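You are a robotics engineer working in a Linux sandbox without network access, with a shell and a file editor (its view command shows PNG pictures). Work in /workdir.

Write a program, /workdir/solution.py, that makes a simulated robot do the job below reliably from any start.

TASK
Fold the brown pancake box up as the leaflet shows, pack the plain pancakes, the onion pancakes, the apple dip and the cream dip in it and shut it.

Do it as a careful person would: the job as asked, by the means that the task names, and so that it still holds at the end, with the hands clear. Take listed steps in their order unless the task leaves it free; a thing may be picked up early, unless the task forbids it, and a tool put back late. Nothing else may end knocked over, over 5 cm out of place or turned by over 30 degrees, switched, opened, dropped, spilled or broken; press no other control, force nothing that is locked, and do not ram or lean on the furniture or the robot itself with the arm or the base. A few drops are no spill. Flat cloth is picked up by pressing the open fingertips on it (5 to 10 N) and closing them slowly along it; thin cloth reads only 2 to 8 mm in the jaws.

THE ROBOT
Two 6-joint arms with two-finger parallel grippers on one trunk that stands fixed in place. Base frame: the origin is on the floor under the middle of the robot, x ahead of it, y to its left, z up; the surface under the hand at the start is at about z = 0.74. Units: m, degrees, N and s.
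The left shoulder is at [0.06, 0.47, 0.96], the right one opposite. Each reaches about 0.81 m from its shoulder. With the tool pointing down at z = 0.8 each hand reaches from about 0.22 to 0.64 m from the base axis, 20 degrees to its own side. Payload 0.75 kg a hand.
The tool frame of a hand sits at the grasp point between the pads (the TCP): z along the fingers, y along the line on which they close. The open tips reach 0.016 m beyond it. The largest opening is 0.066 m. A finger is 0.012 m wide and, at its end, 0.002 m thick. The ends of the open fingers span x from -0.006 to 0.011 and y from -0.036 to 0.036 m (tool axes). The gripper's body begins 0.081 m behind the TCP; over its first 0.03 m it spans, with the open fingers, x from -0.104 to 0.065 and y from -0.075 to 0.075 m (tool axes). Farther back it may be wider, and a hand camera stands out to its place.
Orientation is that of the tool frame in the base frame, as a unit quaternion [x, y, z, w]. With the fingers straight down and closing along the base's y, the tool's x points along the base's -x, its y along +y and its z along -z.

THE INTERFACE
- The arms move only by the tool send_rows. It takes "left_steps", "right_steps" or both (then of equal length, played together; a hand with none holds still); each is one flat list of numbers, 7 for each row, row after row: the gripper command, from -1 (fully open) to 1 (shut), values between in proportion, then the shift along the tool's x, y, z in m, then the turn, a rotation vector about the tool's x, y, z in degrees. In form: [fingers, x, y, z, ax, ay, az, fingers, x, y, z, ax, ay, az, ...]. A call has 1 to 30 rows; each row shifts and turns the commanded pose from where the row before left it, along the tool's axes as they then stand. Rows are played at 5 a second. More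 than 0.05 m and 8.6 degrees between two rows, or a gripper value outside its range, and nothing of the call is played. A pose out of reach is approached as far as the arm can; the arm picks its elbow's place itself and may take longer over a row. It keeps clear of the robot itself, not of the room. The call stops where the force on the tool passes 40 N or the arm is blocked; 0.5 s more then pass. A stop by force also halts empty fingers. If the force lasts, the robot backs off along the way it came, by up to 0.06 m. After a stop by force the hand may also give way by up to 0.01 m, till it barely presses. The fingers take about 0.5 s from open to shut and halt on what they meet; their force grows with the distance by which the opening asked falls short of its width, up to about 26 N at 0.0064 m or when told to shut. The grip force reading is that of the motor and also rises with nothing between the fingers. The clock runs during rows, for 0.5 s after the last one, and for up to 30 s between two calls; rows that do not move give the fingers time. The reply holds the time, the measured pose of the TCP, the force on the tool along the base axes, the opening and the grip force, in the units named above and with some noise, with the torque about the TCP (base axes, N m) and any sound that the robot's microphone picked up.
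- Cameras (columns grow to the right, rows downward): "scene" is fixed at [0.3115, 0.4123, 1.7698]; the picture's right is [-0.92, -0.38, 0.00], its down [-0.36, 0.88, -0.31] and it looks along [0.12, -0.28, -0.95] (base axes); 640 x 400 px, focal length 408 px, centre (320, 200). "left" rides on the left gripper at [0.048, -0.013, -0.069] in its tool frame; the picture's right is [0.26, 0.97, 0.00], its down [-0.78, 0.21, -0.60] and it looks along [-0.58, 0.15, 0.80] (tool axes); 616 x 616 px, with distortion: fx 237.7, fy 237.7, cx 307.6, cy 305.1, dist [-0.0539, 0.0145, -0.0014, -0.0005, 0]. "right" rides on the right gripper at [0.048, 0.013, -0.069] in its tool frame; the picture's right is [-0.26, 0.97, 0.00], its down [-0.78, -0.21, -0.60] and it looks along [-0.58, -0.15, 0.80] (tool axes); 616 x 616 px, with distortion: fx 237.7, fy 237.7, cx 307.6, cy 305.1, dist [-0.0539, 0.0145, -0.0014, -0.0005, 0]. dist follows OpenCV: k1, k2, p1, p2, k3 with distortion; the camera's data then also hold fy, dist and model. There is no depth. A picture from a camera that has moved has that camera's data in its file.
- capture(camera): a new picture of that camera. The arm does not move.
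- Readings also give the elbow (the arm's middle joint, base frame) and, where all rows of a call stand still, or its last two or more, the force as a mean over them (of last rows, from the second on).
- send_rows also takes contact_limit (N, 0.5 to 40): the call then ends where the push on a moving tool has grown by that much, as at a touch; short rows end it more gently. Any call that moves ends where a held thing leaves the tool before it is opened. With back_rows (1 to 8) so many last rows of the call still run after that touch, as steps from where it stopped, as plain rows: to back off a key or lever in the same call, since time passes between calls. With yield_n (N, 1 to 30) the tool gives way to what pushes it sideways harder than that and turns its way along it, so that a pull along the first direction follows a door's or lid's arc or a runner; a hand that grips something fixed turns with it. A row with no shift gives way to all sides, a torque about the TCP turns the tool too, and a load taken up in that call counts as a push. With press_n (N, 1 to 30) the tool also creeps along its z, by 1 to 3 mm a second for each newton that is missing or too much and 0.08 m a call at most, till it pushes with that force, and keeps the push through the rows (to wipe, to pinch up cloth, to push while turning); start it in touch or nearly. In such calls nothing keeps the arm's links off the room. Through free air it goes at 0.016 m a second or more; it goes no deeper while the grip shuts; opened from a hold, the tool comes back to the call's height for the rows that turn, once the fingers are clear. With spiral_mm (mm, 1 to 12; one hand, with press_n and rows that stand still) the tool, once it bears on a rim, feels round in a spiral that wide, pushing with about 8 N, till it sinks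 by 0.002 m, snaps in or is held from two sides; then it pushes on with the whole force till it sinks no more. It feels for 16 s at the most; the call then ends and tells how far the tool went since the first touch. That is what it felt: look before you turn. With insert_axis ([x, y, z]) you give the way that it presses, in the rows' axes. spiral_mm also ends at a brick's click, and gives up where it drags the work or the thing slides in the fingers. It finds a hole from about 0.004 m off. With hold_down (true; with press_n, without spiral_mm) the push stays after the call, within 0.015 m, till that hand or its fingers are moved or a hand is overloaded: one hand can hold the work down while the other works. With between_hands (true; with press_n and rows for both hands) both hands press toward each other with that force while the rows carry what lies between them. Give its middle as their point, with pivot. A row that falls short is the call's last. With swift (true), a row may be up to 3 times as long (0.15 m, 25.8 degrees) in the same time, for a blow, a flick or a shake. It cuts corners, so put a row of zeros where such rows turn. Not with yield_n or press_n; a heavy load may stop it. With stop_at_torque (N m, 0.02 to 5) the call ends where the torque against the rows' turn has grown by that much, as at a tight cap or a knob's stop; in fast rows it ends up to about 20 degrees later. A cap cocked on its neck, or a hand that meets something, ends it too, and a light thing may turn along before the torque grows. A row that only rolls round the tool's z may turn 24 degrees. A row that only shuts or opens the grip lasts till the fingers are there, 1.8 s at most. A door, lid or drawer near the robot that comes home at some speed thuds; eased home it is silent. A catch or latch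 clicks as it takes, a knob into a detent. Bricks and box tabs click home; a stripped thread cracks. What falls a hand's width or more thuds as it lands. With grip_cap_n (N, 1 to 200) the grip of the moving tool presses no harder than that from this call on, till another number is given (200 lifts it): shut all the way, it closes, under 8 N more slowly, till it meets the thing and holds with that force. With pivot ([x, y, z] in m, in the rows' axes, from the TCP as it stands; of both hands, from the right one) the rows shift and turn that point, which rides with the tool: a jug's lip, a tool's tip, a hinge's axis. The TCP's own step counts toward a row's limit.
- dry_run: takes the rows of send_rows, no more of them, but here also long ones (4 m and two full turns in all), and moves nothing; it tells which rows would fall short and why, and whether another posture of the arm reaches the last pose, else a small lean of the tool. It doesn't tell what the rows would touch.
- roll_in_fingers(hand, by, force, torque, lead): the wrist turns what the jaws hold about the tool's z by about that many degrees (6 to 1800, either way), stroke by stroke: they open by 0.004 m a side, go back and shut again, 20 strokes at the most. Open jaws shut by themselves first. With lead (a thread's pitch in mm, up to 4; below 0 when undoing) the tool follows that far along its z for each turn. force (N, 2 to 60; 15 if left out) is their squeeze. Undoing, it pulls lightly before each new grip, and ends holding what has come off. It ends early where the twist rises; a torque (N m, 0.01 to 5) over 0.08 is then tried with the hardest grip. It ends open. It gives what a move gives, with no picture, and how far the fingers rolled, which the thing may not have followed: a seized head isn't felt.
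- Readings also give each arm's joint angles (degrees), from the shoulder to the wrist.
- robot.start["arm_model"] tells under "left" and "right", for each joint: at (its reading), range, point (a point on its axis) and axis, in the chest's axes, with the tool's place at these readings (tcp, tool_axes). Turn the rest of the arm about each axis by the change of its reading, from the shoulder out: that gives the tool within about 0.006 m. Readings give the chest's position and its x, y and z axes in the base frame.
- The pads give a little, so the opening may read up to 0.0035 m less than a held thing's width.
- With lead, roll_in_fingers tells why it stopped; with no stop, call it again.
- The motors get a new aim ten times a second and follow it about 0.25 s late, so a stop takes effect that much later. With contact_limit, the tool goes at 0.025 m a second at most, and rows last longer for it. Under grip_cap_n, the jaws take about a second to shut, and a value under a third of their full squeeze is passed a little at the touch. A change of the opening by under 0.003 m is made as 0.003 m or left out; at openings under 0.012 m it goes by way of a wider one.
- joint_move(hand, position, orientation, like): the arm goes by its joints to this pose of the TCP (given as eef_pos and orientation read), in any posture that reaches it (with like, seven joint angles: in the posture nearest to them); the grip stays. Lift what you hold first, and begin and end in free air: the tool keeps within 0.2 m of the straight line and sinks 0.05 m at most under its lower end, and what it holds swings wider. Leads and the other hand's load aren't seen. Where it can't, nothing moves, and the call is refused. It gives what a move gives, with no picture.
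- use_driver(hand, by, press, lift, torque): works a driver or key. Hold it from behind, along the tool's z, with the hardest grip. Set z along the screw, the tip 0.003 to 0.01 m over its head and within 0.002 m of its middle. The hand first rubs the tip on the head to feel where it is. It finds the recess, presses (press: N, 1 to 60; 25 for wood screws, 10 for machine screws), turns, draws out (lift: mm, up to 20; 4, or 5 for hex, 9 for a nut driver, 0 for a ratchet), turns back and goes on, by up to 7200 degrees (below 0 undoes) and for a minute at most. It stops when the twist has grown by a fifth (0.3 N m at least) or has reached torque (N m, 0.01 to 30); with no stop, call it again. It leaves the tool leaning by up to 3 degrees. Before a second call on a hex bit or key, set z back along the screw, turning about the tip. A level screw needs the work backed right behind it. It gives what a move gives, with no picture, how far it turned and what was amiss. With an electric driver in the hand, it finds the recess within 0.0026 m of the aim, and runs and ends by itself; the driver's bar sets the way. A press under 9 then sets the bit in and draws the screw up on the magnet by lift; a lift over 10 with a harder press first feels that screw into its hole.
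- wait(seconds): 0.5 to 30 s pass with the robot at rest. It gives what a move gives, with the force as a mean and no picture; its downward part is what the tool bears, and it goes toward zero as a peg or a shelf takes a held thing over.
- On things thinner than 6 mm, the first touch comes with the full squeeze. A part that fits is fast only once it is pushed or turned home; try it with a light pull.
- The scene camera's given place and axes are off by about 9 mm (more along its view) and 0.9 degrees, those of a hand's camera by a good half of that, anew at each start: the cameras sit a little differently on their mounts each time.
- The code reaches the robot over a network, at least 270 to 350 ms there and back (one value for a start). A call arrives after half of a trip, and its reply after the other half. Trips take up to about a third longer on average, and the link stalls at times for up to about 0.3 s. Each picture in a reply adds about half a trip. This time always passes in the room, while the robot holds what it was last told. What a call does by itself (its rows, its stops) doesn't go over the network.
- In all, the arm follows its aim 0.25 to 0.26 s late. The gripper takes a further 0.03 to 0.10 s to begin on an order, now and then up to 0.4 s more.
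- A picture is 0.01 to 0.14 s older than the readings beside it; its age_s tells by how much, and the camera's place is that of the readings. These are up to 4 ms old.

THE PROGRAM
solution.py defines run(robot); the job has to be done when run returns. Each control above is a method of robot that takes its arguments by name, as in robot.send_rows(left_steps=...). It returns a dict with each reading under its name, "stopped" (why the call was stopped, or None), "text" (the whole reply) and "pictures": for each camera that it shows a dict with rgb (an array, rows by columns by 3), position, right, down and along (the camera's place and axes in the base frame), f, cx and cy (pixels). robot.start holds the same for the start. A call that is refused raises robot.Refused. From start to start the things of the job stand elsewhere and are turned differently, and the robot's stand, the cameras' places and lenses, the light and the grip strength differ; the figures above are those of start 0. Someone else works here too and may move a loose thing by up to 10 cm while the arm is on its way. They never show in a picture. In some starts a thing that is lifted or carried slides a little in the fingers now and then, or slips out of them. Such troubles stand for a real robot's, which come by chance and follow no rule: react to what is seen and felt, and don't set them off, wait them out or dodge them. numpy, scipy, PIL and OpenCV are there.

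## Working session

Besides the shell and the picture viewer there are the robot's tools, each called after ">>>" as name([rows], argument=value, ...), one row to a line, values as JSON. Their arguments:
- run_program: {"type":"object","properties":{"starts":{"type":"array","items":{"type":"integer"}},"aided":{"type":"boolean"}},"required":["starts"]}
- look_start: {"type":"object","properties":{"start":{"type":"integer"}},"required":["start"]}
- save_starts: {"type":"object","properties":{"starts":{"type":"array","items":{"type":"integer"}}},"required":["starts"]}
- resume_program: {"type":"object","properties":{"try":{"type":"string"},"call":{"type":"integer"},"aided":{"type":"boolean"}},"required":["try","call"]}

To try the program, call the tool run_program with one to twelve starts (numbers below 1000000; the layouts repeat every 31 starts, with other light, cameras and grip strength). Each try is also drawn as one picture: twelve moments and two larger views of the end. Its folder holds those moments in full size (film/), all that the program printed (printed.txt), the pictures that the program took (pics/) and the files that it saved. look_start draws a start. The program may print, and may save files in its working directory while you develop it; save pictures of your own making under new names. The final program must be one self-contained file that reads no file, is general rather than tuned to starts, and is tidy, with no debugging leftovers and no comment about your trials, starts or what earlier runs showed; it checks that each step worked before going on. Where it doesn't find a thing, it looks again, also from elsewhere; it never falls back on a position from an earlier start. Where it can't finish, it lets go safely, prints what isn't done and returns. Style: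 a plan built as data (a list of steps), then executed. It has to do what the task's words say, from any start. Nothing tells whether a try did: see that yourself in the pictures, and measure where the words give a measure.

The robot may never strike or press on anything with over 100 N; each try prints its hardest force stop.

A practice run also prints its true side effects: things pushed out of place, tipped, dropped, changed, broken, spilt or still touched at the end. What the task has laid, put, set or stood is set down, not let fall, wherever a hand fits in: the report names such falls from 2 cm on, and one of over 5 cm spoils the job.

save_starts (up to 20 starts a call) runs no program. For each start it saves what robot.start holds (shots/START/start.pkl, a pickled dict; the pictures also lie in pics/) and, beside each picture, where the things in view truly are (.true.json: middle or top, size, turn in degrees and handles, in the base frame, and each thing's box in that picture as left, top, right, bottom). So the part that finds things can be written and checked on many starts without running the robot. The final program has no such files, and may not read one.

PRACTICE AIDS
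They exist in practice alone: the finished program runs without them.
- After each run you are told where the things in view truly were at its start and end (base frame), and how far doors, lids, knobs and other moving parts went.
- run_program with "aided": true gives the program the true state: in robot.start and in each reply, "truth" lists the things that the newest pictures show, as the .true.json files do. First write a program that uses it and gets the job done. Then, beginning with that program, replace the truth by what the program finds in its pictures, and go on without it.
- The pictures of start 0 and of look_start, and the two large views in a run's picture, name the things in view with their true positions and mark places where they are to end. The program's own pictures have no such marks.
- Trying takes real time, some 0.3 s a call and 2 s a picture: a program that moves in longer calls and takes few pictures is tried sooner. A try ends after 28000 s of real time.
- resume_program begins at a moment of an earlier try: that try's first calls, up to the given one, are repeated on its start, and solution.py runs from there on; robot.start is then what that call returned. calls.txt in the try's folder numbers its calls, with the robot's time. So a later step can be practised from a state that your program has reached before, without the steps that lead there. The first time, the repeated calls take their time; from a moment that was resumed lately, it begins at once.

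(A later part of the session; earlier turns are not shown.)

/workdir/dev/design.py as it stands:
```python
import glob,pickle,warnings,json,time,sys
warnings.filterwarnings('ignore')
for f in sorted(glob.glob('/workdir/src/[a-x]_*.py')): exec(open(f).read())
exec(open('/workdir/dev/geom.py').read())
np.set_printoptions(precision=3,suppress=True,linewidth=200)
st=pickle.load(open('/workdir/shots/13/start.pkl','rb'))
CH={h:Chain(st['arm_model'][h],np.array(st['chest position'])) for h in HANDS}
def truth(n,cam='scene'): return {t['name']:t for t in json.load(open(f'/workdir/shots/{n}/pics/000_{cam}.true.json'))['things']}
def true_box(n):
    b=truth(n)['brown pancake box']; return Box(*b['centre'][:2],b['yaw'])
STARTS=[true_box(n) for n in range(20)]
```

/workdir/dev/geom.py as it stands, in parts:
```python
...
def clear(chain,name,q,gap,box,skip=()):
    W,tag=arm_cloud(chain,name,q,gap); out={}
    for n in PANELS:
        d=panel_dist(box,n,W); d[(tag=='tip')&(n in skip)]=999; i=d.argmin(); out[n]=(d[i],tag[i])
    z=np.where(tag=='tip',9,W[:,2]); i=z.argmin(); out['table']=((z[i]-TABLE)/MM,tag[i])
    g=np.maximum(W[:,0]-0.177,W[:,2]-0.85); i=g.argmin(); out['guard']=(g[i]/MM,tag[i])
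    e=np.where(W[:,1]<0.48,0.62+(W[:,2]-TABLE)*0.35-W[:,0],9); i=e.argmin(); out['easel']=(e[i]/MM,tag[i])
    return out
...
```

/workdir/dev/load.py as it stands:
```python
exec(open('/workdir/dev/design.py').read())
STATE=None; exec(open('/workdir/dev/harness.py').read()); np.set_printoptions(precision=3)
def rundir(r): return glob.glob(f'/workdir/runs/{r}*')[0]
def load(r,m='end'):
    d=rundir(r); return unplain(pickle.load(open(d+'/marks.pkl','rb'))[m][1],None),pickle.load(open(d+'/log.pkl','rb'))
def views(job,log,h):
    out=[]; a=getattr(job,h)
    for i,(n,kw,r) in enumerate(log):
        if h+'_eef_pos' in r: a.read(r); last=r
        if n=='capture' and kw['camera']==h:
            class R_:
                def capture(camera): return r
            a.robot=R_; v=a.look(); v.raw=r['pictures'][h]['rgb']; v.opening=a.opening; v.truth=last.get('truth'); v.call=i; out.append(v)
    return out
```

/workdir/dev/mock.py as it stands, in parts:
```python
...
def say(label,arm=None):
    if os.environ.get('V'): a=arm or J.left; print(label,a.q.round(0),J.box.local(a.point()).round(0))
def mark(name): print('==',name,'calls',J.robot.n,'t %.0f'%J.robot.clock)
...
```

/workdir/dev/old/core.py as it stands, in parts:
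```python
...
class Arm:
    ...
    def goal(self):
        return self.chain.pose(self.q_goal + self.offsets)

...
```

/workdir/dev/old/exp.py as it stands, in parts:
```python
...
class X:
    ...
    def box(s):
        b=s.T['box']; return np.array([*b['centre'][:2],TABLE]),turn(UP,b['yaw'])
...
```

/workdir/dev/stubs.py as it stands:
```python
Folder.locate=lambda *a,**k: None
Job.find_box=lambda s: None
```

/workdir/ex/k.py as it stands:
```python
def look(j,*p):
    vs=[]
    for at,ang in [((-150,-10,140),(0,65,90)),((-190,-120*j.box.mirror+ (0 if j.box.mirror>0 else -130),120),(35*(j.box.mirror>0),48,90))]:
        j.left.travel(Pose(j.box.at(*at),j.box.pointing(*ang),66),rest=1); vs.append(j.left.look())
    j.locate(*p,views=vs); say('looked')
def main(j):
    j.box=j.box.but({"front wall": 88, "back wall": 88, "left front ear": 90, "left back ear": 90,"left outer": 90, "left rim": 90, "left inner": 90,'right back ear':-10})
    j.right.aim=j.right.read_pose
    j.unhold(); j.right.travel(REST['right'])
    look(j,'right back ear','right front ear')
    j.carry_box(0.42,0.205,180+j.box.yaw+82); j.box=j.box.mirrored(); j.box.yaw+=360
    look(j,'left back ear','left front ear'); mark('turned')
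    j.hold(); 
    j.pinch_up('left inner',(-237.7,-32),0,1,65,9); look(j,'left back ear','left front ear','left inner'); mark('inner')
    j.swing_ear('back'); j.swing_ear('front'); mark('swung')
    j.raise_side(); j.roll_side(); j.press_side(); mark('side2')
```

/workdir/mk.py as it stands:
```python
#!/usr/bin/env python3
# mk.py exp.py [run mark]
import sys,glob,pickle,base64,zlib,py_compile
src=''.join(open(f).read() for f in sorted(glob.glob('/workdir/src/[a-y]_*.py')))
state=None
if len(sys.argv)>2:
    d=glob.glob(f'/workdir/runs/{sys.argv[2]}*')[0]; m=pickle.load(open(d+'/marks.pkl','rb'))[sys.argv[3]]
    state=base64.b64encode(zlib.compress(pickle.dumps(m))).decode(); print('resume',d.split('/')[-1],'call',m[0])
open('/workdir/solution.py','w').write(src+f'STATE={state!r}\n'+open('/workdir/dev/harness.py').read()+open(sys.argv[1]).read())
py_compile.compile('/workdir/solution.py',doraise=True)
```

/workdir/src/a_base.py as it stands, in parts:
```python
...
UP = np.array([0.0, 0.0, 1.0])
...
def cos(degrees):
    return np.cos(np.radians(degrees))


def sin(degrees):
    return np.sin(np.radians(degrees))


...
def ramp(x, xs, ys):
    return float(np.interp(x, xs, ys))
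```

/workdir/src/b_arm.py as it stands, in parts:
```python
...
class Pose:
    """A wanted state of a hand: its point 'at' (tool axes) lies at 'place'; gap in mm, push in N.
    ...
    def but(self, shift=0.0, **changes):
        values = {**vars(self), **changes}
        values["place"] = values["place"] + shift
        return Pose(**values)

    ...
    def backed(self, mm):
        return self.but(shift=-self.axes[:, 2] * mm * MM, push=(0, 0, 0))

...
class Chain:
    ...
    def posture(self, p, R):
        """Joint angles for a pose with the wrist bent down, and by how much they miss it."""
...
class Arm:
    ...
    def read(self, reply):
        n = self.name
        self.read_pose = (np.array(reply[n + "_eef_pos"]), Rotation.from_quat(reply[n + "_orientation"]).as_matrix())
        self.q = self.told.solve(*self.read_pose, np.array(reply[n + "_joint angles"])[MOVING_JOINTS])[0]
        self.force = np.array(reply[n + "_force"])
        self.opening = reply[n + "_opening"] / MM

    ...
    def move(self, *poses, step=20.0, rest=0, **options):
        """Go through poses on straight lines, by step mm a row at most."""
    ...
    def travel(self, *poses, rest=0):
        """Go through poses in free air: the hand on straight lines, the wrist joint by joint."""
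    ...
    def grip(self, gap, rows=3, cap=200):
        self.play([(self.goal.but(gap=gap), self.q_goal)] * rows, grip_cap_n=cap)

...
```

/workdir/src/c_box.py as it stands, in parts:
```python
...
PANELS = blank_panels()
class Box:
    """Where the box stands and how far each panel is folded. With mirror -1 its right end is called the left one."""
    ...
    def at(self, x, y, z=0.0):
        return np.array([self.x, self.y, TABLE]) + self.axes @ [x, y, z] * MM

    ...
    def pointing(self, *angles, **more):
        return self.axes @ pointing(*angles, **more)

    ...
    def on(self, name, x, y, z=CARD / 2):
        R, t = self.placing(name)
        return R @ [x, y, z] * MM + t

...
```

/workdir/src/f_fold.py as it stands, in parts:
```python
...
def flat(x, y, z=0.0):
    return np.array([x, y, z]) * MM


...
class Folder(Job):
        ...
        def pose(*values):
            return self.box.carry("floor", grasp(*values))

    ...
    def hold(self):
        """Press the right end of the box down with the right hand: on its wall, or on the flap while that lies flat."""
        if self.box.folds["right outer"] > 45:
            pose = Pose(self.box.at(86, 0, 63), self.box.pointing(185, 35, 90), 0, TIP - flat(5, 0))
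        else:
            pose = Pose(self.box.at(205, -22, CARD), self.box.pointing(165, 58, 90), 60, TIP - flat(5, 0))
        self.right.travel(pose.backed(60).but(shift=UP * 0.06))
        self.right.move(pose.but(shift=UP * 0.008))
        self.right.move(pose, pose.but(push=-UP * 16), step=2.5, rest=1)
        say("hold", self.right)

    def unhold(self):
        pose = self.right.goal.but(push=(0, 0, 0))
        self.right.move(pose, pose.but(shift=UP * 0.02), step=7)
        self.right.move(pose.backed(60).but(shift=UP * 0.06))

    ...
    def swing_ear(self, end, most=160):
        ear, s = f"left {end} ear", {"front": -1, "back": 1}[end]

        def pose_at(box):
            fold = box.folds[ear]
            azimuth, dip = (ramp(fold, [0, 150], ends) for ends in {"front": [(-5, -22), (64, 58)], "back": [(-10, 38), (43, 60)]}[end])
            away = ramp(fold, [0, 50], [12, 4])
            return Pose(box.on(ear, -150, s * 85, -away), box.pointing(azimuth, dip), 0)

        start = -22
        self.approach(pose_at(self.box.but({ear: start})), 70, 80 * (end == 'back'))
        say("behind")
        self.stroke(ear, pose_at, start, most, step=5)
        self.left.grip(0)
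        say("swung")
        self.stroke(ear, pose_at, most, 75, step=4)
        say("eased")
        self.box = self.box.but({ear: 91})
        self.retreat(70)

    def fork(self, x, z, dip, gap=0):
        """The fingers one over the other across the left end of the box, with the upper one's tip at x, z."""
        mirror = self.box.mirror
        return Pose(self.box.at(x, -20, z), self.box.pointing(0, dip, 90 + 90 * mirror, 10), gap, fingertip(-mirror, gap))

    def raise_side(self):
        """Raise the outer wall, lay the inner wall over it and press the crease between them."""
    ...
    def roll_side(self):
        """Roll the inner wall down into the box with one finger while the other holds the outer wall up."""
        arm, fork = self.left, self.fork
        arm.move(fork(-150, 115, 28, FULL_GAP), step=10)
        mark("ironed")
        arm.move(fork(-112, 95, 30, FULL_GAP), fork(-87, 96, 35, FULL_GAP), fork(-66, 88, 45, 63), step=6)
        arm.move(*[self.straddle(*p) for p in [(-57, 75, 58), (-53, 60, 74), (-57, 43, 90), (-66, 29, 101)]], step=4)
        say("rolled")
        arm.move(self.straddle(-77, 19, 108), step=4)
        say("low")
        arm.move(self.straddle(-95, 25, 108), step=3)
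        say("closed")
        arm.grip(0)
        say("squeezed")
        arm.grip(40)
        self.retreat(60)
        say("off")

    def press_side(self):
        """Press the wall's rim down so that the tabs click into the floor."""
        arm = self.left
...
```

```bash
cd /workdir; cat > /tmp/s1.py <<'E'
exec(open('/workdir/dev/design.py').read())
import itertools
done={"front wall": 88, "back wall": 88, "right front ear": 90, "right back ear": 90,"right outer": 90, "right rim": 90, "right inner": 90,'left inner':21}
B={1:Box(0.405,0.29,-82).but({"front wall": 85, "back wall": 85,'left inner':21}),-1:Box(0.42,0.205,98,mirror=-1).but(done)}
def ev(fold,az,dip,lean,end='back',z=85):
    out=[]
    for m,b in B.items():
        ear=f'left {end} ear'; s=1 if end=='back' else -1
        b=b.but({ear:fold,**({'left back ear':88} if end=='front' else {})})
        p=Pose(b.on(ear,-150,s*z,-ramp(fold,[0,50],[12,4])),b.pointing(az,dip,0,lean),0)
        q,miss=CH['left'].posture(p.tcp,p.axes)
        c=clear(CH['left'],'left',q,0,b,PANELS)
        e=c.pop(ear)[0]; w=min(c.items(),key=lambda kv:kv[1][0])
        lim=min((q-CH['left'].limits[:,0]).min(),(CH['left'].limits[:,1]-q).min(),abs(q[4])-10)
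        out.append((round(min(w[1][0],lim,e+6) if miss<.002 else -99),w[0],w[1][1],round(e),round(lim)))
    return out
for fold in (-22,40,90,130,160):
    R=[]
    for az,dip,lean in itertools.product((-10,0,10,20,35,50),(43,52,60,70),(0,10,20,30,40)):
        o=ev(fold,az,dip,lean); R.append((min(x[0] for x in o),az,dip,lean,o))
    R.sort(key=lambda r:-r[0]); print(fold, 'old',ev(fold,ramp(fold,[0,150],(-10,38)),ramp(fold,[0,150],(43,60)),0))
    for r in R[:4]: print('   ',r)
E
time python3 /tmp/s1.py
```

```text
-22 old [(18, 'left wing', np.str_('rail'), 13, 25), (19, 'left wing', np.str_('rail'), 13, 26)]
    (18, -10, 43, 0, [(18, 'left wing', np.str_('rail'), 13, 25), (19, 'left wing', np.str_('rail'), 13, 26)])
    (16, -10, 43, 10, [(16, 'left wing', np.str_('rail'), 11, 29), (17, 'left wing', np.str_('rail'), 12, 33)])
    (14, 0, 43, 0, [(15, 'left wing', np.str_('rail'), 12, 28), (14, 'left wing', np.str_('rail'), 12, 31)])
    (13, -10, 43, 20, [(13, 'left inner', np.str_('finger'), 12, 31), (15, 'left inner', np.str_('finger'), 11, 39)])
40 old [(16, 'left wing', np.str_('rail'), 17, 38), (10, 'left wing', np.str_('rail'), 17, 35)]
    (22, -10, 52, 10, [(22, 'left wing', np.str_('rail'), 16, 38), (22, 'left wing', np.str_('rail'), 16, 34)])
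    (22, 0, 43, 10, [(23, 'left inner', np.str_('finger'), 17, 37), (22, 'left inner', np.str_('finger'), 17, 38)])
    (22, 10, 43, 0, [(23, 'left inner', np.str_('rail'), 17, 37), (22, 'left wing', np.str_('rail'), 17, 39)])
    (21, -10, 52, 20, [(21, 'left inner', np.str_('finger'), 15, 33), (21, 'left inner', np.str_('finger'), 15, 40)])
90 old [(25, 'left inner', np.str_('rail'), 19, 26), (14, 'left wing', np.str_('cam'), 18, 39)]
    (21, -10, 60, 30, [(23, 'left inner', np.str_('rail'), 18, 23), (21, 'left inner', np.str_('rail'), 18, 33)])
    (21, 10, 52, 20, [(24, 'left inner', np.str_('rail'), 18, 24), (21, 'left inner', np.str_('rail'), 18, 32)])
    (21, 20, 52, 10, [(21, 'left front ear', np.str_('rail'), 18, 21), (24, 'left wing', np.str_('cam'), 18, 35)])
    (20, 0, 60, 30, [(22, 'left front ear', np.str_('finger'), 17, 22), (20, 'left front ear', np.str_('finger'), 17, 30)])
130 old [(13, 'left wing', np.str_('cam'), 13, 13), (1, 'left wing', np.str_('cam'), 11, 39)]
    (16, 10, 52, 20, [(16, 'left front ear', np.str_('d405'), 20, 22), (16, 'left front ear', np.str_('d405'), 18, 32)])
    (13, 0, 52, 20, [(14, 'left front ear', np.str_('d405'), 18, 24), (13, 'left wing', np.str_('cam'), 16, 34)])
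    (13, 0, 60, 20, [(14, 'left wing', np.str_('cam'), 15, 14), (13, 'left wing', np.str_('cam'), 14, 36)])
    (13, 20, 43, 10, [(14, 'left front ear', np.str_('d405'), 23, 31), (13, 'left front ear', np.str_('rail'), 22, 31)])
160 old [(3, 'left wing', np.str_('cam'), 7, 7), (0, 'lid', np.str_('rail'), 5, 39)]
    (7, 20, 52, 20, [(7, 'front wall', np.str_('d405'), 17, 18), (8, 'front wall', np.str_('d405'), 15, 31)])
    (7, 20, 70, 30, [(7, 'front wall', np.str_('d405'), 19, 7), (11, 'front wall', np.str_('d405'), 17, 28)])
    (5, 0, 70, 30, [(5, 'front wall', np.str_('d405'), 18, 5), (6, 'front wall', np.str_('d405'), 16, 32)])
    (5, 10, 70, 30, [(5, 'front wall', np.str_('d405'), 19, 5), (10, 'front wall', np.str_('d405'), 17, 30)])
real	0m17.702s
user	0m17.776s
sys	0m0.068s
```

```bash
cd /workdir; sed -i '/^for fold in/,$d' /tmp/s1.py; cat >> /tmp/s1.py <<'E'
for a in [(20,58,24),(20,60,22),(25,58,20),(20,62,25)]: print(a,ev(160,*a),ev(130,*a))
for fold in (-22,90,130,160):
    R=[]
    for az,dip,lean in itertools.product((10,0,-10,-22,-35),(52,60,70,78),(10,0,-10,-20)):
        o=ev(fold,az,dip,lean,'front'); R.append((min(x[0] for x in o),az,dip,lean,o))
    R.sort(key=lambda r:-r[0]); print(fold, 'old',ev(fold,ramp(fold,[0,150],(-5,-22)),ramp(fold,[0,150],(64,58)),0,'front'))
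    for r in R[:3]: print('   ',r)
E
time python3 /tmp/s1.py | sed 's/np.str_//g'
```

```text
(20, 58, 24) [(7, 'front wall', ('d405'), 17, 7), (8, 'left front ear', ('rail'), 15, 30)] [(4, 'left front ear', ('rail'), 20, 8), (0, 'left front ear', ('rail'), 18, 29)]
(20, 60, 22) [(7, 'front wall', ('d405'), 16, 7), (8, 'lid', ('cam'), 14, 31)] [(7, 'left front ear', ('rail'), 18, 10), (3, 'left front ear', ('rail'), 17, 30)]
(25, 58, 20) [(8, 'left front ear', ('rail'), 16, 8), (10, 'left wing', ('cam'), 14, 31)] [(2, 'left front ear', ('rail'), 19, 11), (0, 'left front ear', ('rail'), 17, 30)]
(20, 62, 25) [(-99, 'front wall', ('d405'), 16, 0), (12, 'front wall', ('d405'), 15, 30)] [(-99, 'left front ear', ('rail'), 19, 0), (0, 'left front ear', ('rail'), 17, 29)]
-22 old [(-2, 'guard', ('d405'), 7, 23), (14, 'left inner', ('finger'), 8, 32)]
    (15, 0, 52, -20, [(15, 'left inner', ('rail'), 9, 43), (15, 'left inner', ('rail'), 9, 22)])
    (14, 10, 52, -20, [(15, 'guard', ('d405'), 9, 40), (14, 'left inner', ('finger'), 8, 28)])
    (14, 10, 60, -20, [(14, 'guard', ('d405'), 8, 32), (14, 'left inner', ('finger'), 8, 20)])
90 old [(19, 'left back ear', ('finger'), 15, 35), (16, 'left wing', ('cam'), 14, 17)]
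    (23, 0, 52, 0, [(23, 'left back ear', ('finger'), 17, 34), (23, 'left back ear', ('finger'), 17, 31)])
    (21, 10, 52, -10, [(21, 'left back ear', ('finger'), 18, 38), (21, 'left back ear', ('finger'), 17, 29)])
    (20, 0, 52, 10, [(20, 'left inner', ('rail'), 14, 28), (20, 'left inner', ('rail'), 14, 36)])
130 old [(3, 'left back ear', ('finger'), 8, 36), (1, 'left back ear', ('finger'), 6, 14)]
    (12, -35, 78, 0, [(13, 'left back ear', ('finger'), 7, 25), (12, 'front wall', ('finger'), 6, 19)])
    (11, 10, 52, -10, [(14, 'left back ear', ('finger'), 9, 35), (11, 'left back ear', ('finger'), 8, 27)])
    (11, 10, 60, -10, [(14, 'left back ear', ('finger'), 9, 25), (11, 'left back ear', ('finger'), 7, 20)])
160 old [(7, 'front wall', ('finger'), 4, 35), (5, 'front wall', ('finger'), 3, 13)]
    (8, -10, 70, -10, [(10, 'front wall', ('finger'), 4, 13), (8, 'front wall', ('finger'), 2, 8)])
    (8, -35, 52, 0, [(9, 'left back ear', ('finger'), 7, 40), (8, 'left back ear', ('finger'), 5, 9)])
    (7, -22, 78, -10, [(7, 'front wall', ('finger'), 6, 7), (7, 'front wall', ('finger'), 5, 15)])
real	0m10.003s
user	0m9.936s
sys	0m0.256s
```

```bash
cd /workdir; python3 - <<'E'
p='src/f_fold.py'; s=open(p).read()
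old=s[s.index("            azimuth, dip = (ramp(fold, [0, 150], ends)"):s.index("        start = -22")]
new='''            if end == "front":
                axes = box.pointing(ramp(fold, [0, 150], [-5, -22]), ramp(fold, [0, 150], [62, 58]))
            else:
                axes = box.pointing(ramp(fold, [0, 130, 160], [-10, 10, 20]), ramp(fold, [0, 90], [43, 52]),
                                    lean=ramp(fold, [0, 90], [0, 20]))
            return Pose(box.on(ear, -150, s * 85, -ramp(fold, [0, 50], [12, 4])), axes, 0)

'''
s=s.replace(old,new)
s=s.replace("self.right.travel(pose.backed(60).but(shift=UP * 0.06))","self.right.travel(pose.backed(70).but(shift=UP * 0.03))")
s=s.replace("self.right.move(pose.backed(60).but(shift=UP * 0.06))","self.right.move(pose.backed(70).but(shift=UP * 0.03))")
open(p,'w').write(s)
p='ex/k.py'; s=open(p).read()
s=s.replace("    look(j,'right back ear','right front ear')","    j.left.move(j.left.goal.but(shift=j.box.axes@flat(-150,-30,0)))\n    look(j,'right back ear','right front ear')")
open(p,'w').write(s)
E
python3 dev/mock.py ex/k.py 041_start13 end 2>&1 | cut -c1-200; ./mk.py ex/k.py 041_start13 end
```

```text
== turned calls 24 t 52
  ! r hold:140 right wing:5(rail@4/5)
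  ! r hold:141 right wing:5(rail@3/9)
  ! l pinch_up:83 left front ear:6(finger@12/13)
  ! l pinch_up:85 left front ear:6(finger@0/7)
  ! l pinch_up:87 left front ear:6(finger@0/3)
  ! l pinch_up:88 left front ear:6(finger@0/8)
== inner calls 39 t 85
  ! l swing_ear:200/stroke:152 left inner:6(rail@19/38)
  ! l swing_ear:203/stroke:152 left inner:6(rail@22/23)
  ! l swing_ear:200/stroke:152 left back ear:2(finger@32/38) left front ear:3(finger@37/38) front wall:5(finger@37/38)
  ! l swing_ear:201 front wall:5(finger@0/3) left front ear:3(finger@0/3)
  ! l swing_ear:203/stroke:152 front wall:5(finger@0/23) left front ear:3(finger@0/23) left back ear:2(finger@7/23)
== swung calls 53 t 133
  ! l raise_side:223 left front ear:4(finger@7/10)
  ! l raise_side:226 left front ear:5(finger@0/19)
== ironed calls 61 t 159
  ! l roll_side:246 left front ear:6(finger@0/3)
== side2 calls 72 t 187
== end calls 72 t 187
resume 041_start13 call 183
```

```bash
cd /workdir; sed -i 's/self.box.at(86, 0, 63), self.box.pointing(185, 35, 90)/self.box.at(86, -5, 63), self.box.pointing(178, 35, 90)/' src/f_fold.py; V=1 python3 dev/mock.py ex/k.py 041_start13 end 2>&1 | cut -c1-200 | grep -E "hold|TROUBLE|MOCK"; ./mk.py ex/k.py 041_start13 end
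```

```text
  ! r hold:140 right wing:7(rail@4/5) LIMIT 5 [46. 65. 44. 59. 49. 92.]
  ! r hold:141 right wing:7(rail@3/9) LIMIT 4 [46. 66. 44. 59. 49. 91.]
hold [46. 66. 44. 59. 49. 91.] [83. -5. 67.]
resume 041_start13 call 183
```

>>> resume_program(try="041_start13", call=183, aided=true)

```text
start 13: the program ran to its end; ended at 704 s after 72 calls; force stops 0; side effects: cake box left roll is still touched; picture: runs/042_start13/film.png
truly, at the start (base frame, m): brown pancake box middle [0.341, 0.166, 0.741], turned -86.0 degrees; plain pancakes middle [0.478, -0.209, 0.757], turned 86.0 degrees; brown pancake box inside top [0.345, 0.166, 0.743], turned -86.0 degrees; onion pancakes middle [0.578, -0.133, 0.757], turned 86.0 degrees; apple dip middle [0.483, -0.127, 0.757], turned 86.0 degrees; cream dip middle [0.573, -0.215, 0.757], turned 86.0 degrees; brown pancake box right front ear middle [0.251, 0.028, 0.741], turned to -0.0 degrees (shut 90.0, open 0.0); brown pancake box front wall middle [0.241, 0.159, 0.741], turned to 0.0 degrees (shut 90.0, open 0.0); brown pancake box right outer wall middle [0.35, 0.031, 0.741], turned to 0.0 degrees (shut 90.0, open 0.0); brown pancake box right wall top middle [0.352, -0.004, 0.741], turned to 0.0 degrees (shut 90.0, open 0.0); small red tray middle [0.528, -0.171, 0.746], turned 86.0 degrees; brown pancake box right inner wall middle [0.355, -0.038, 0.741], turned to 0.0 degrees (shut 90.0, open 0.0); brown pancake box right back ear middle [0.449, 0.042, 0.741], turned to 0.0 degrees (shut 90.0, open 0.0); brown pancake box back wall middle [0.441, 0.172, 0.741], turned to -0.0 degrees (shut 90.0, open 0.0); brown pancake box left front ear middle [0.233, 0.29, 0.741], turned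 to -0.0 degrees (shut 90.0, open 0.0); brown pancake box left outer wall middle [0.332, 0.3, 0.741], turned to 0.0 degrees (shut 90.0, open 0.0)
truly, at the end (base frame, m): brown pancake box middle [0.426, 0.197, 0.741], turned 97.0 degrees; plain pancakes middle [0.478, -0.209, 0.757], turned 86.0 degrees; brown pancake box inside top [0.422, 0.196, 0.743], turned 97.0 degrees; onion pancakes middle [0.578, -0.133, 0.757], turned 86.0 degrees; apple dip middle [0.483, -0.127, 0.757], turned 86.0 degrees; cream dip middle [0.573, -0.215, 0.757], turned 86.0 degrees; brown pancake box left wall top middle [0.438, 0.098, 0.804], turned to 94.8 degrees (shut 90.0, open 0.0); brown pancake box left inner wall middle [0.437, 0.101, 0.773], turned to 85.4 degrees (shut 90.0, open 0.0); brown pancake box left outer wall middle [0.438, 0.094, 0.773], turned to 89.8 degrees (shut 90.0, open 0.0); brown pancake box left front ear middle [0.475, 0.102, 0.772], turned to 89.6 degrees (shut 90.0, open 0.0); brown pancake box left back ear middle [0.4, 0.093, 0.772], turned to 89.6 degrees (shut 90.0, open 0.0); brown pancake box right inner wall middle [0.412, 0.319, 0.812], turned to 67.2 degrees (shut 90.0, open 0.0); brown pancake box right lid wing middle [0.345, 0.304, 0.874], turned to 0.2 degrees (shut 90.0, open 0.0); brown pancake box right wall top middle [0.409, 0.344, 0.791], turned to 30.0 degrees (shut 90.0, open 0.0); brown pancake box left lid wing middle [0.372, 0.074, 0.874], turned to 1.4 degrees (shut 90.0, open 0.0); brown pancake box right front ear middle [0.452, 0.3, 0.772], turned to 90.5 degrees (shut 90.0, open 0.0)
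truly, parts that move: brown pancake box right front ear turns from 90 (shut) to 0 (open) degrees: -0 at the start, -1 to 171.9 on the way, 90.5 at the end; brown pancake box front wall turns from 90 (shut) to 0 (open) degrees: 0 at the start, 0 to 89.9 on the way, 89.8 at the end; brown pancake box right outer wall turns from 90 (shut) to 0 (open) degrees: 0 at the start, -0.1 to 90.5 on the way, 44.2 at the end; brown pancake box right wall top turns from 90 (shut) to 0 (open) degrees: 0 at the start, -0.3 to 57.5 on the way, 30 at the end; brown pancake box right inner wall turns from 90 (shut) to 0 (open) degrees: 0 at the start, 0 to 122.3 on the way, 67.2 at the end; brown pancake box right back ear turns from 90 (shut) to 0 (open) degrees: 0 at the start, -9.5 to 157.8 on the way, 88.6 at the end; brown pancake box back wall turns from 90 (shut) to 0 (open) degrees: -0 at the start, -0 to 89.6 on the way, 89.6 at the end; brown pancake box left front ear turns from 90 (shut) to 0 (open) degrees: -0 at the start, -0 to 90 on the way, 89.6 at the end
.0 | d(6,5,-0) fw~88 lwt=94 rbe=158 liw=86 low=90 lfe=90 lbe=90 bw=90
#228 eased l(-118,21,20) e(-0.1,-1.3,0.7) F(2,-9,-7) op0.0 | d(6,5,-0) bw~89 fw~88 lwt=94 rbe=87 liw=86 low=90 lfe=90 lbe=90 riw=22
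#231 behind l(-141,-99,15) e(0.5,1.5,-1.3) F(-2,7,4) op0.0 | d(6,5,-0) bw~89 fw~88 lwt=94 liw=86 low=90 lfe=90 lbe=90 riw=22
#234 swung l(-55,-48,17) e(-0.4,-0.3,-1.1) F(-5,7,4) op0.0 | d(6,5,-0) bw~89 lwt=94 rfe=172 liw=86 low=90 lfe=90 lbe=90 fw=90 rbe=87
#235 eased l(-118,-25,19) e(0.7,-1.9,-0.5) F(-1,7,2) op0.0 | d(6,5,-0) bw~89 fw~90 lwt=94 rfe=95 liw=86 low=90 lfe=90 lbe=90 rbe=87 riw=22
== swung #236 t=648 d(6,5,-0) bw~89 lwt=94 liw=86 low=90 lfe=90 lbe=90 rfe=95 fw=90 riw=22
#240 raised l(-96,-22,108) e(0.3,-1.7,0.3) F(-1,8,5) op0.0 | d(6,6,-0) bw~89 fw~90 lwt=94 riw=43 liw=86 low=90 lfe=90 lbe=90 rwt=10 rfe=95 row=74
#241 over l(-63,-22,78) e(0.2,-2.3,1.5) F(-2,7,9) op0.0 | d(6,6,-0) bw~89 fw~90 lwt=94 riw=68 liw=86 low=90 rwt=14 lfe=90 rfe=95 lbe=90 row=90 rbe=90
#242 ironed l(-60,-22,74) e(0.3,-1.9,2.3) F(-1,5,28) op0.0 | d(6,6,-0) bw~89 fw~90 lwt=95 riw=44 liw=86 low=90 rwt=49 lfe=90 rfe=95 lbe=90 row=90 rbe=90
#243 off l(-121,-22,99) e(-0.6,-1.5,-1.4) F(-1,-9,-8) op0.0 | d(6,6,-0) bw~89 fw~90 lwt=95 riw=38 liw=86 low=90 lfe=90 rwt=26 lbe=90 rfe=95 row=56
== ironed #244 t=674 d(6,6,-0) bw~89 fw~90 lwt=95 liw=86 low=90 riw=34 lfe=90 lbe=90 rwt=23 row=45 rfe=95
#246 rolled l(-65,-22,31) e(1.4,-2.1,2.0) F(-6,7,4) op45.1 | d(6,6,-0) bw~89 fw~90 lwt=95 rfe=95 riw=84 rwt=55 row=90 liw=86 low=90 lfe=90 lbe=90 rbe=90
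#247 low l(-76,-22,20) e(1.1,-1.5,1.3) F(-6,8,4) op39.9 | d(6,6,-0) bw~89 fw~90 lwt=95 rfe=92 riw=102 row=88 rwt=54 liw=86 low=90 lfe=90 lbe=90 rbe=90
#248 closed l(-92,-23,24) e(2.6,-2.6,-0.9) F(10,-13,-7) op20.3 | d(6,6,-0) bw~89 fw~90 lwt=94 rfe=90 riw=122 row=90 rwt=53 liw=86 low=90 lfe=90 lbe=90 rbe=90
#249 squeezed l(-94,-23,26) e(1.3,-3.1,0.9) F(8,-10,-0) op15.5 | d(6,6,-0) bw~89 fw~90 lwt=94 rfe=90 riw=122 row=90 rwt=58 liw=86 low=90 lfe=90 lbe=90 rbe=90
#251 off l(-76,-32,113) e(0.5,-1.6,-2.2) F(1,-2,-6) op40.5 | d(6,6,-0) bw~89 fw~90 lwt=95 liw=86 low=90 lfe=90 lbe=90 riw=67 rfe=89 rwt=30
#254 pressed l(-97,-18,65) e(0.7,-2.5,0.9) F(-4,5,30) op43.8 | d(6,6,-0) bw~89 fw~90 lwt=95 riw=88 liw=85 low=90 lfe=90 rfe=90 lbe=90 rwt=35 row=44 rbe=89
== side2 #255 t=704 d(6,6,-0) bw~89 fw~90 lwt=95 liw=85 low=90 lfe=90 lbe=90 riw=67 rwt=30 rfe=90
== end #255 t=704 d(6,6,-0) bw~89 fw~90 lwt=95 liw=85 low=90 lfe=90 lbe=90 riw=67 rwt=30 rfe=90
```

```bash
cd /workdir; head -24 runs/042_start13/printed.txt | cut -c1-200
```

```text
locate [ 1.66  2.19  0.72  0.   -0.16] [0.16 0.16 0.1  8.   0.49] 241 {'right back ear': -10, 'right front ear': 0}
#193 looked l(-188,-120,119) e(1.0,-0.2,-0.9) F(-4,6,-3) op65.9 | d(7,6,0) lfe=90 lwt=88 low=90 liw=91 fw=88 bw=88
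#196 gripped l(-100,-22,37) e(-0.4,-1.6,0.9) F(0,-2,4) op8.7 | d(7,6,0) lwt=88 lfe=90 liw=92 low=90 fw=88 bw=88
#199 carried l(-101,-19,42) e(-1.2,1.3,0.0) F(13,11,2) op8.7 | d(7,3,-1) lwt=88 lfe=90 liw=92 low=90 fw=88 bw=88
#202 down l(-99,-31,94) e(1.1,-0.3,-1.4) F(-3,-1,-7) op29.7 | d(9,4,-1) lwt=87 lfe=90 liw=92 low=90 fw=88 bw=88
locate [-0.55 -2.69 -0.49  2.18 -0.64] [0.2  0.17 0.09 0.49 0.38] 204 {'left back ear': -8, 'left front ear': -1}
#207 looked l(-192,-7,121) e(0.6,2.5,0.7) F(1,-0,4) op65.7 | d(6,5,-1) rbe=-10 fw=88 bw=88
== turned #207 t=558 d(6,5,-1) rbe=-10 fw=88 bw=88
#210 hold r(85,-6,61) e(-1.0,-0.7,-2.0) F(5,7,18) op0.0 | d(6,5,-1) lwt=94 liw=86 low=90 lfe=90 lbe=90 fw=88 bw=88
#214 pinched l(-240,-31,-2) e(-2.3,0.7,-1.8) F(-5,3,19) op65.7 | d(3,5,-1) bw~88 fw~88 lwt=94 liw=86 low=90 lfe=90 lbe=90
#215 raised l(-218,-32,50) e(-4.0,-0.1,-1.0) F(-6,5,20) op60.6 | d(3,5,-1) bw~88 fw~88 lwt=94 riw=50 liw=86 low=90 lfe=90 lbe=90
#216 eased l(-236,-32,28) e(-4.5,0.2,-0.6) F(1,-6,7) op60.3 | d(3,5,-1) bw~88 fw~88 lwt=94 riw=27 liw=86 low=90 lfe=90 lbe=90
#218 off l(-221,-31,106) e(2.2,1.4,-1.5) F(0,-2,-7) op65.9 | d(3,5,-1) bw~88 fw~88 lwt=94 liw=86 low=90 lfe=90 lbe=90 riw=22
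locate [-0.54  2.6  -0.2  -0.18  0.59 -3.77] [0.19 0.19 0.08 0.55 0.43 0.9 ] 194 {'left back ear': -8, 'left front ear': 0, 'left inner': 23}
#222 looked l(-186,-9,119) e(1.9,0.3,-0.6) F(0,-1,4) op65.9 | d(6,5,-0) lwt=94 liw=86 low=90 lfe=90 lbe=90 riw=22 fw=88 bw=88
== inner #222 t=598 d(6,5,-0) lwt=94 liw=86 low=90 lfe=90 lbe=90 riw=22 fw=88 bw=88
#224 behind l(-142,100,17) e(-0.5,-0.9,0.4) F(-2,4,2) op0.0 | d(6,5,-0) bw~88 fw~88 lwt=94 rbe=-10 liw=86 low=90 lfe=90 lbe=90 riw=22
#227 swung l(-56,45,19) e(-0.9,-2.3,1.1) F(-4,8,4) op0.0 | d(6,5,-0) fw~88 lwt=94 rbe=158 liw=86 low=90 lfe=90 lbe=90 bw=90
#228 eased l(-118,21,20) e(-0.1,-1.3,0.7) F(2,-9,-7) op0.0 | d(6,5,-0) bw~89 fw~88 lwt=94 rbe=87 liw=86 low=90 lfe=90 lbe=90 riw=22
#231 behind l(-141,-99,15) e(0.5,1.5,-1.3) F(-2,7,4) op0.0 | d(6,5,-0) bw~89 fw~88 lwt=94 liw=86 low=90 lfe=90 lbe=90 riw=22
#234 swung l(-55,-48,17) e(-0.4,-0.3,-1.1) F(-5,7,4) op0.0 | d(6,5,-0) bw~89 lwt=94 rfe=172 liw=86 low=90 lfe=90 lbe=90 fw=90 rbe=87
#235 eased l(-118,-25,19) e(0.7,-1.9,-0.5) F(-1,7,2) op0.0 | d(6,5,-0) bw~89 fw~90 lwt=94 rfe=95 liw=86 low=90 lfe=90 lbe=90 rbe=87 riw=22
== swung #236 t=648 d(6,5,-0) bw~89 lwt=94 liw=86 low=90 lfe=90 lbe=90 rfe=95 fw=90 riw=22
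#240 raised l(-96,-22,108) e(0.3,-1.7,0.3) F(-1,8,5) op0.0 | d(6,6,-0) bw~89 fw~90 lwt=94 riw=43 liw=86 low=90 lfe=90 lbe=90 rwt=10 rfe=95 row=74
```

View /workdir/runs/042_start13/film.png

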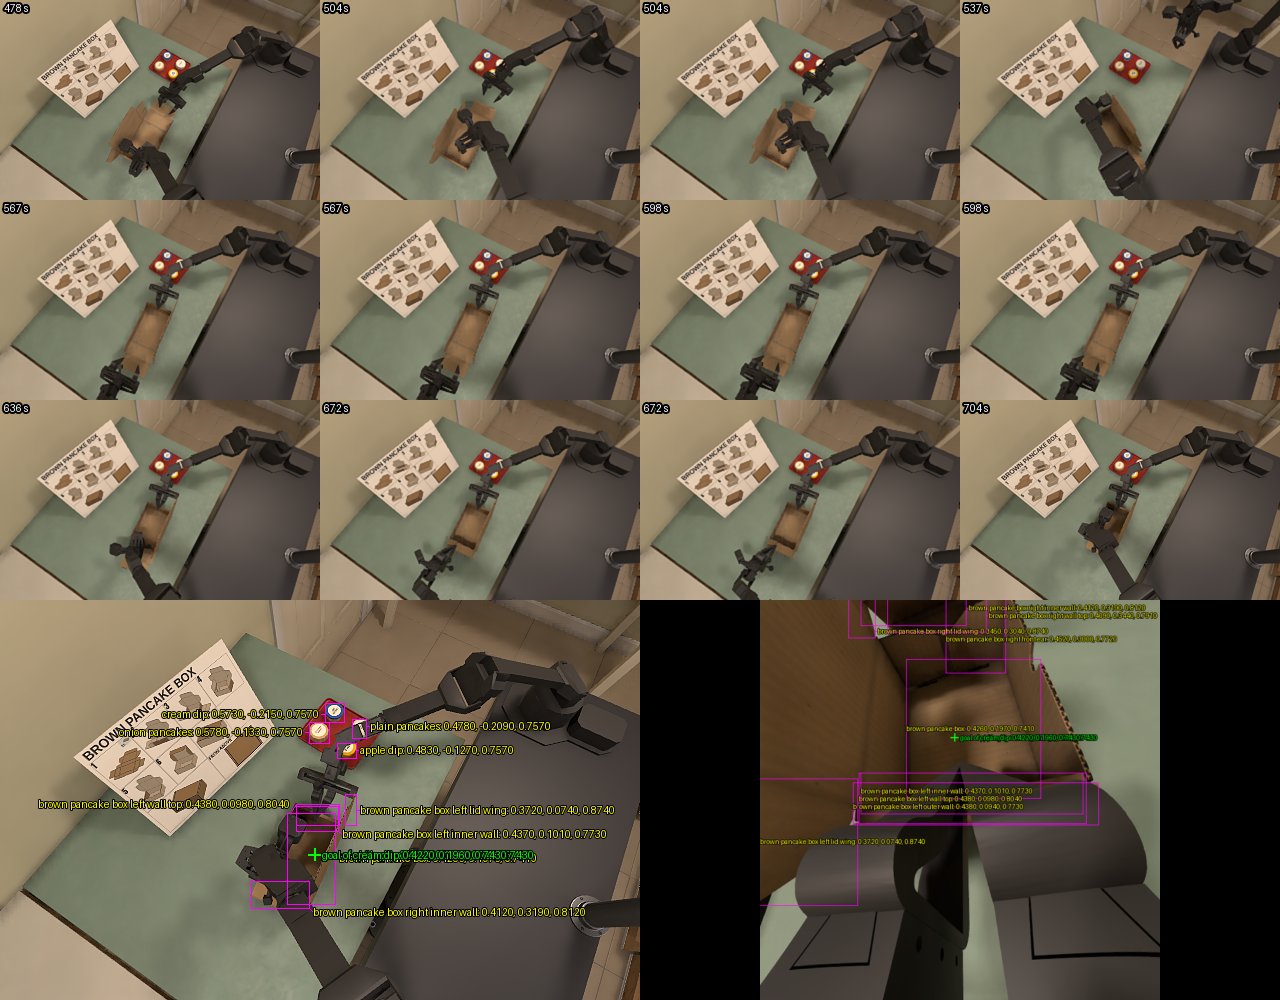

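```bash
cd /workdir; cat > /tmp/s2.py <<'E'
exec(open('/workdir/dev/design.py').read())
import itertools
done={"front wall": 88, "back wall": 88, "right front ear": 90, "right back ear": 90,"right outer": 90, "right rim": 90, "right inner": 90}
e={'left inner':21,'left front ear':90,'left back ear':90}
B={1:Box(0.405,0.29,-82).but({"front wall": 85, "back wall": 90,**e}),-1:Box(0.42,0.205,98,mirror=-1).but({**done,**e})}
for m,b in B.items():
  for y,roll,lean in itertools.product((20,-20),(0,180),(0,10,20,30)):
        p=Pose(b.at(-100,y,22),b.pointing(0,90,roll,lean),36)
        q,miss=CH['left'].posture(p.tcp,p.axes)
        c=clear(CH['left'],'left',q,36,b,PANELS); c.pop('left front ear'); c.pop('left back ear')
        w=min(c.items(),key=lambda kv:kv[1][0])
        print(m,y,roll,lean,q.round(0),'MISS'*int(miss>.002),w[0],round(w[1][0]),w[1][1])
E
python3 /tmp/s2.py
```

```text
1 20 0 0 [  13.   23.  119.   -0.   38. -159.]  left wing 0 cam
1 20 0 10 [  15.   19.  127.   -9.   25. -149.]  left wing 1 cam
1 20 0 20 [  18.   18.  134.  -41.   13. -116.]  left wing 17 cam
1 20 0 30 [  21.   18.  140. -110.   15.  -43.]  front wall 28 finger
1 20 180 0 [ 12.  23. 118.   0.  39.  20.]  left wing 12 d405
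1 20 180 10 [ 15.  20. 126.  -9.  26.  30.]  lid 0 d405
1 20 180 20 [ 17.  18. 133. -38.  14.  61.]  lid 0 d405
1 20 180 30 [  21.   18.  140. -107.   15.  133.]  front wall 0 cam
1 -20 0 0 [  15.   18.  127.   -0.   34. -157.]  left wing 25 cam
1 -20 0 10 [  18.   15.  135.  -12.   21. -143.]  front wall 18 finger
1 -20 0 20 [ 22.  14. 142. -55.  12. -97.]  front wall 7 finger
1 -20 0 30 [  26.   15.  147. -116.   18.  -32.]  front wall 0 finger
1 -20 180 0 [ 15.  19. 126.   0.  35.  23.]  lid 3 d405
1 -20 180 10 [ 18.  16. 134. -12.  22.  36.]  lid 3 d405
1 -20 180 20 [ 21.  14. 141. -51.  12.  79.]  front wall 11 finger
1 -20 180 30 [  25.   15.  147. -114.   18.  145.]  front wall 1 finger
-1 20 0 0 [ 27.  24. 116.   0.  40.  35.]  left wing 1 cam
-1 20 0 10 [ 24.  29. 108.   7.  52.  27.]  left wing 5 cam
-1 20 0 20 [ 22.  34. 100.  11.  63.  23.]  lid 22 cam
-1 20 0 30 [19. 40. 92. 14. 75. 21.]  front wall 25 finger
-1 20 180 0 [  28.   24.  117.   -0.   39. -144.]  left wing 5 d405
-1 20 180 10 [  24.   28.  109.    7.   51. -152.]  lid 0 d405
-1 20 180 20 [  22.   33.  101.   11.   63. -157.]  lid 0 d405
-1 20 180 30 [  20.   40.   93.   14.   75. -159.]  front wall 3 cam
-1 -20 0 0 [ 24.  29. 108.   0.  44.  32.]  front wall 26 finger
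-1 -20 0 10 [21. 33. 99.  6. 56. 26.]  front wall 16 finger
-1 -20 0 20 [19. 39. 90. 10. 69. 22.]  front wall 5 finger
-1 -20 0 30 [17. 46. 81. 12. 81. 20.]  front wall 0 finger
-1 -20 180 0 [  24.   28.  109.   -0.   43. -148.]  lid 0 d405
-1 -20 180 10 [  22.   33.  101.    6.   56. -154.]  lid 8 d405
-1 -20 180 20 [  19.   38.   92.   10.   68. -158.]  front wall 9 finger
-1 -20 180 30 [  18.   45.   82.   13.   81. -160.]  front wall 0 finger
```

```bash
cd /workdir; python3 - <<'E'
p='src/f_fold.py'; s=open(p).read()
s=s.replace('''
    def fork(self, x, z, dip, gap=0):''','''
    def square_ear(self, end):
        """Nip an ear for a moment where it has to stand."""
        y, lean = {"front": (-20, 4), "back": (19, 14)}[end]
        pose = Pose(self.box.at(-100.5, y, 30), self.box.pointing(0, 90, 0, lean), 40)
        self.left.travel(pose.backed(60))
        self.left.move(pose, step=12, rest=1)
        self.left.grip(0, rows=4)
        say("nipped")
        self.left.grip(24)
        self.left.move(self.left.goal.backed(60), step=12)
        say("squared")

    def fork(self, x, z, dip, gap=0):''',1)
open(p,'w').write(s)
E
cat > ex/l.py <<'E'
def main(j):
    j.square_ear('back'); j.square_ear('front'); mark('squared')
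    j.raise_side(); j.roll_side(); j.press_side(); mark('side2')
E
python3 dev/mock.py ex/l.py 042_start13 swung 2>&1 | cut -c1-200; ./mk.py ex/l.py 042_start13 swung
```

```text
== squared calls 10 t 17
  ! l raise_side:235 left front ear:4(finger@7/10)
  ! l raise_side:238 left front ear:5(finger@0/19)
== ironed calls 18 t 43
  ! l roll_side:258 left front ear:6(finger@0/3)
== side2 calls 29 t 71
== end calls 29 t 71
resume 042_start13 call 236
```

>>> resume_program(try="042_start13", call=236, aided=true)

```text
start 13: the program ran to its end; ended at 723 s after 29 calls; force stops 0; side effects: cake box left roll is still touched; picture: runs/043_start13/film.png
truly, at the start (base frame, m): brown pancake box middle [0.341, 0.166, 0.741], turned -86.0 degrees; plain pancakes middle [0.478, -0.209, 0.757], turned 86.0 degrees; brown pancake box inside top [0.345, 0.166, 0.743], turned -86.0 degrees; onion pancakes middle [0.578, -0.133, 0.757], turned 86.0 degrees; apple dip middle [0.483, -0.127, 0.757], turned 86.0 degrees; cream dip middle [0.573, -0.215, 0.757], turned 86.0 degrees; brown pancake box right front ear middle [0.251, 0.028, 0.741], turned to -0.0 degrees (shut 90.0, open 0.0); brown pancake box front wall middle [0.241, 0.159, 0.741], turned to 0.0 degrees (shut 90.0, open 0.0); brown pancake box right outer wall middle [0.35, 0.031, 0.741], turned to 0.0 degrees (shut 90.0, open 0.0); brown pancake box right wall top middle [0.352, -0.004, 0.741], turned to 0.0 degrees (shut 90.0, open 0.0); small red tray middle [0.528, -0.171, 0.746], turned 86.0 degrees; brown pancake box right inner wall middle [0.355, -0.038, 0.741], turned to 0.0 degrees (shut 90.0, open 0.0); brown pancake box right back ear middle [0.449, 0.042, 0.741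], turned to 0.0 degrees (shut 90.0, open 0.0); brown pancake box back wall middle [0.441, 0.172, 0.741], turned to -0.0 degrees (shut 90.0, open 0.0); brown pancake box left front ear middle [0.233, 0.29, 0.741], turned to -0.0 degrees (shut 90.0, open 0.0); brown pancake box left outer wall middle [0.332, 0.3, 0.741], turned to 0.0 degrees (shut 90.0, open 0.0)
truly, at the end (base frame, m): brown pancake box middle [0.426, 0.197, 0.741], turned 97.0 degrees; plain pancakes middle [0.478, -0.209, 0.757], turned 86.0 degrees; brown pancake box inside top [0.422, 0.196, 0.743], turned 97.0 degrees; onion pancakes middle [0.578, -0.133, 0.757], turned 86.0 degrees; apple dip middle [0.483, -0.127, 0.757], turned 86.0 degrees; cream dip middle [0.573, -0.215, 0.757], turned 86.0 degrees; brown pancake box left wall top middle [0.438, 0.098, 0.804], turned to 94.8 degrees (shut 90.0, open 0.0); brown pancake box left inner wall middle [0.437, 0.101, 0.773], turned to 85.4 degrees (shut 90.0, open 0.0); brown pancake box left outer wall middle [0.438, 0.094, 0.773], turned to 89.9 degrees (shut 90.0, open 0.0); brown pancake box left front ear middle [0.475, 0.102, 0.772], turned to 89.6 degrees (shut 90.0, open 0.0); brown pancake box right inner wall middle [0.412, 0.311, 0.808], turned to 58.9 degrees (shut 90.0, open 0.0); brown pancake box right lid wing middle [0.343, 0.303, 0.874], turned to 0.2 degrees (shut 90.0, open 0.0); brown pancake box right wall top middle [0.408, 0.339, 0.793], turned to 48.2 degrees (shut 90.0, open 0.0); brown pancake box left lid wing middle [0.372, 0.074, 0.874], turned to 1.4 degrees (shut 90.0, open 0.0); brown pancake box right front ear middle [0.451, 0.301, 0.772], turned to 89.4 degrees (shut 90.0, open 0.0); brown pancake box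 right outer wall middle [0.411, 0.32, 0.766], turned to 49.5 degrees (shut 90.0, open 0.0)
truly, parts that move: brown pancake box right front ear turns from 90 (shut) to 0 (open) degrees: -0 at the start, -1 to 171.9 on the way, 89.4 at the end; brown pancake box front wall turns from 90 (shut) to 0 (open) degrees: 0 at the start, 0 to 89.9 on the way, 89.9 at the end; brown pancake box right outer wall turns from 90 (shut) to 0 (open) degrees: 0 at the start, -0.1 to 90.4 on the way, 49.5 at the end; brown pancake box right wall top turns from 90 (shut) to 0 (open) degrees: 0 at the start, -0.3 to 91.4 on the way, 48.2 at the end; brown pancake box right inner wall turns from 90 (shut) to 0 (open) degrees: 0 at the start, 0 to 110.8 on the way, 58.9 at the end; brown pancake box right back ear turns from 90 (shut) to 0 (open) degrees: 0 at the start, -9.5 to 157.8 on the way, 87.2 at the end; brown pancake box back wall turns from 90 (shut) to 0 (open) degrees: -0 at the start, -0 to 89.7 on the way, 89.7 at the end; brown pancake box left front ear turns from 90 (shut) to 0 (open) degrees: -0 at the start, -0 to 90 on the way, 89.6 at the end
#239 nipped l(-100,19,29) e(0.5,0.3,-1.5) F(1,-2,4) op2.0 | d(6,5,-0) bw~89 fw~90 lwt=94 rbe=91 liw=86 low=90 rfe=95 lfe=90 riw=22
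#241 squared l(-101,4,85) e(-1.0,-1.0,-2.9) F(2,-1,-7) op23.9 | d(6,5,-0) bw~89 lwt=94 liw=86 low=90 lfe=90 rfe=95 rbe=87 fw=90
#244 nipped l(-101,-19,28) e(-0.5,1.4,-2.1) F(2,-3,6) op2.1 | d(6,5,-0) bw~89 lwt=94 rfe=90 liw=86 low=90 lfe=90 rbe=87 riw=22 fw=90
#246 squared l(-101,-23,88) e(-0.1,1.2,-1.8) F(1,-1,-8) op24.1 | d(6,5,-0) lwt=94 liw=86 low=90 lfe=90 rfe=90 rbe=87 fw=90 bw=90
== squared #246 t=666 d(6,5,-0) lwt=94 liw=86 low=90 lfe=90 rfe=90 rbe=87 fw=90 bw=90
#250 raised l(-97,-22,108) e(-1.0,-1.6,0.9) F(-2,7,5) op0.0 | d(6,5,-0) bw~89 fw~90 lwt=94 riw=43 liw=86 low=90 lfe=90 rwt=10 rfe=90 row=73 rbe=89
#251 over l(-63,-21,78) e(0.0,-1.4,1.4) F(-1,7,7) op0.0 | d(6,5,-0) bw~89 lwt=94 riw=68 liw=86 low=90 rwt=13 lfe=90 rfe=90 row=90 rbe=90 fw=90
#252 ironed l(-59,-21,73) e(1.2,-1.3,0.7) F(-0,3,26) op0.0 | d(6,5,-0) bw~89 lwt=95 riw=35 liw=85 low=90 rwt=70 lfe=90 rfe=90 row=90 rbe=90 fw=90
#253 off l(-120,-20,98) e(-0.0,-0.3,-1.9) F(1,-5,-9) op0.0 | d(6,5,-0) bw~89 fw~90 lwt=95 riw=34 liw=86 low=90 lfe=90 rwt=42 rfe=90 row=50 rbe=87
== ironed #254 t=693 d(6,5,-0) bw~89 fw~90 lwt=95 liw=86 low=90 lfe=90 rwt=42 riw=34 row=50 rfe=90 rbe=87
#256 rolled l(-64,-23,31) e(2.0,-2.7,1.6) F(-5,9,4) op45.6 | d(6,5,-0) bw~89 lwt=95 rfe=90 riw=58 rwt=80 row=90 liw=86 low=90 lfe=90 rbe=90 fw=90
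#257 low l(-75,-22,21) e(1.9,-2.0,2.0) F(-6,8,4) op40.6 | d(6,5,-0) bw~89 lwt=95 rfe=90 riw=63 row=89 rwt=91 liw=86 low=90 lfe=90 rbe=90 fw=90
#258 closed l(-91,-22,25) e(4.2,-2.1,0.2) F(9,-11,-1) op22.8 | d(6,5,-0) bw~89 lwt=95 rfe=90 riw=99 row=90 rwt=73 liw=86 low=90 lfe=90 rbe=90 fw=90
#259 squeezed l(-94,-23,26) e(1.2,-2.8,1.3) F(4,-5,-4) op15.5 | d(6,6,-0) bw~89 lwt=95 rfe=90 riw=111 row=90 rwt=69 liw=86 low=90 lfe=90 rbe=90 fw=90
#261 off l(-77,-31,113) e(-0.4,-0.4,-2.0) F(0,-2,-7) op39.6 | d(6,6,-0) lwt=95 liw=86 low=90 lfe=90 riw=59 rfe=89 rwt=48 row=52 fw=90
#264 pressed l(-97,-17,64) e(0.7,-2.5,0.2) F(-3,6,32) op43.5 | d(6,6,-0) bw~89 fw~90 lwt=95 riw=72 liw=85 low=90 lfe=90 rfe=89 rwt=48 row=49 rbe=88
== side2 #265 t=722 d(6,6,-0) bw~89 fw~90 lwt=95 liw=85 low=90 lfe=90 riw=59 rwt=48 rfe=89 row=50 rbe=87
== end #265 t=722 d(6,6,-0) bw~89 fw~90 lwt=95 liw=85 low=90 lfe=90 riw=59 rwt=48 rfe=89 row=50 rbe=87
```

```bash
cd /workdir; python3 - <<'E'
p='src/f_fold.py'; s=open(p).read()
s=s.replace('''        say("squeezed")
        arm.grip(40)
''','''        say("squeezed")
        mark("squeezed")
        for dip in (102, 96, 90, 86):
            arm.move(fork(-100 + 41 * cos(dip), 65 - 42 * sin(dip), dip).but(push=-UP * 5), step=2, rest=1)
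            say(f"upright {dip}")
        arm.grip(40)
''',1)
open(p,'w').write(s)
E
cat > ex/l.py <<'E'
def main(j):
    j.roll_side(); j.press_side(); mark('side2')
E
./mk.py ex/l.py 043_start13 ironed
```

```text
resume 043_start13 call 254
```

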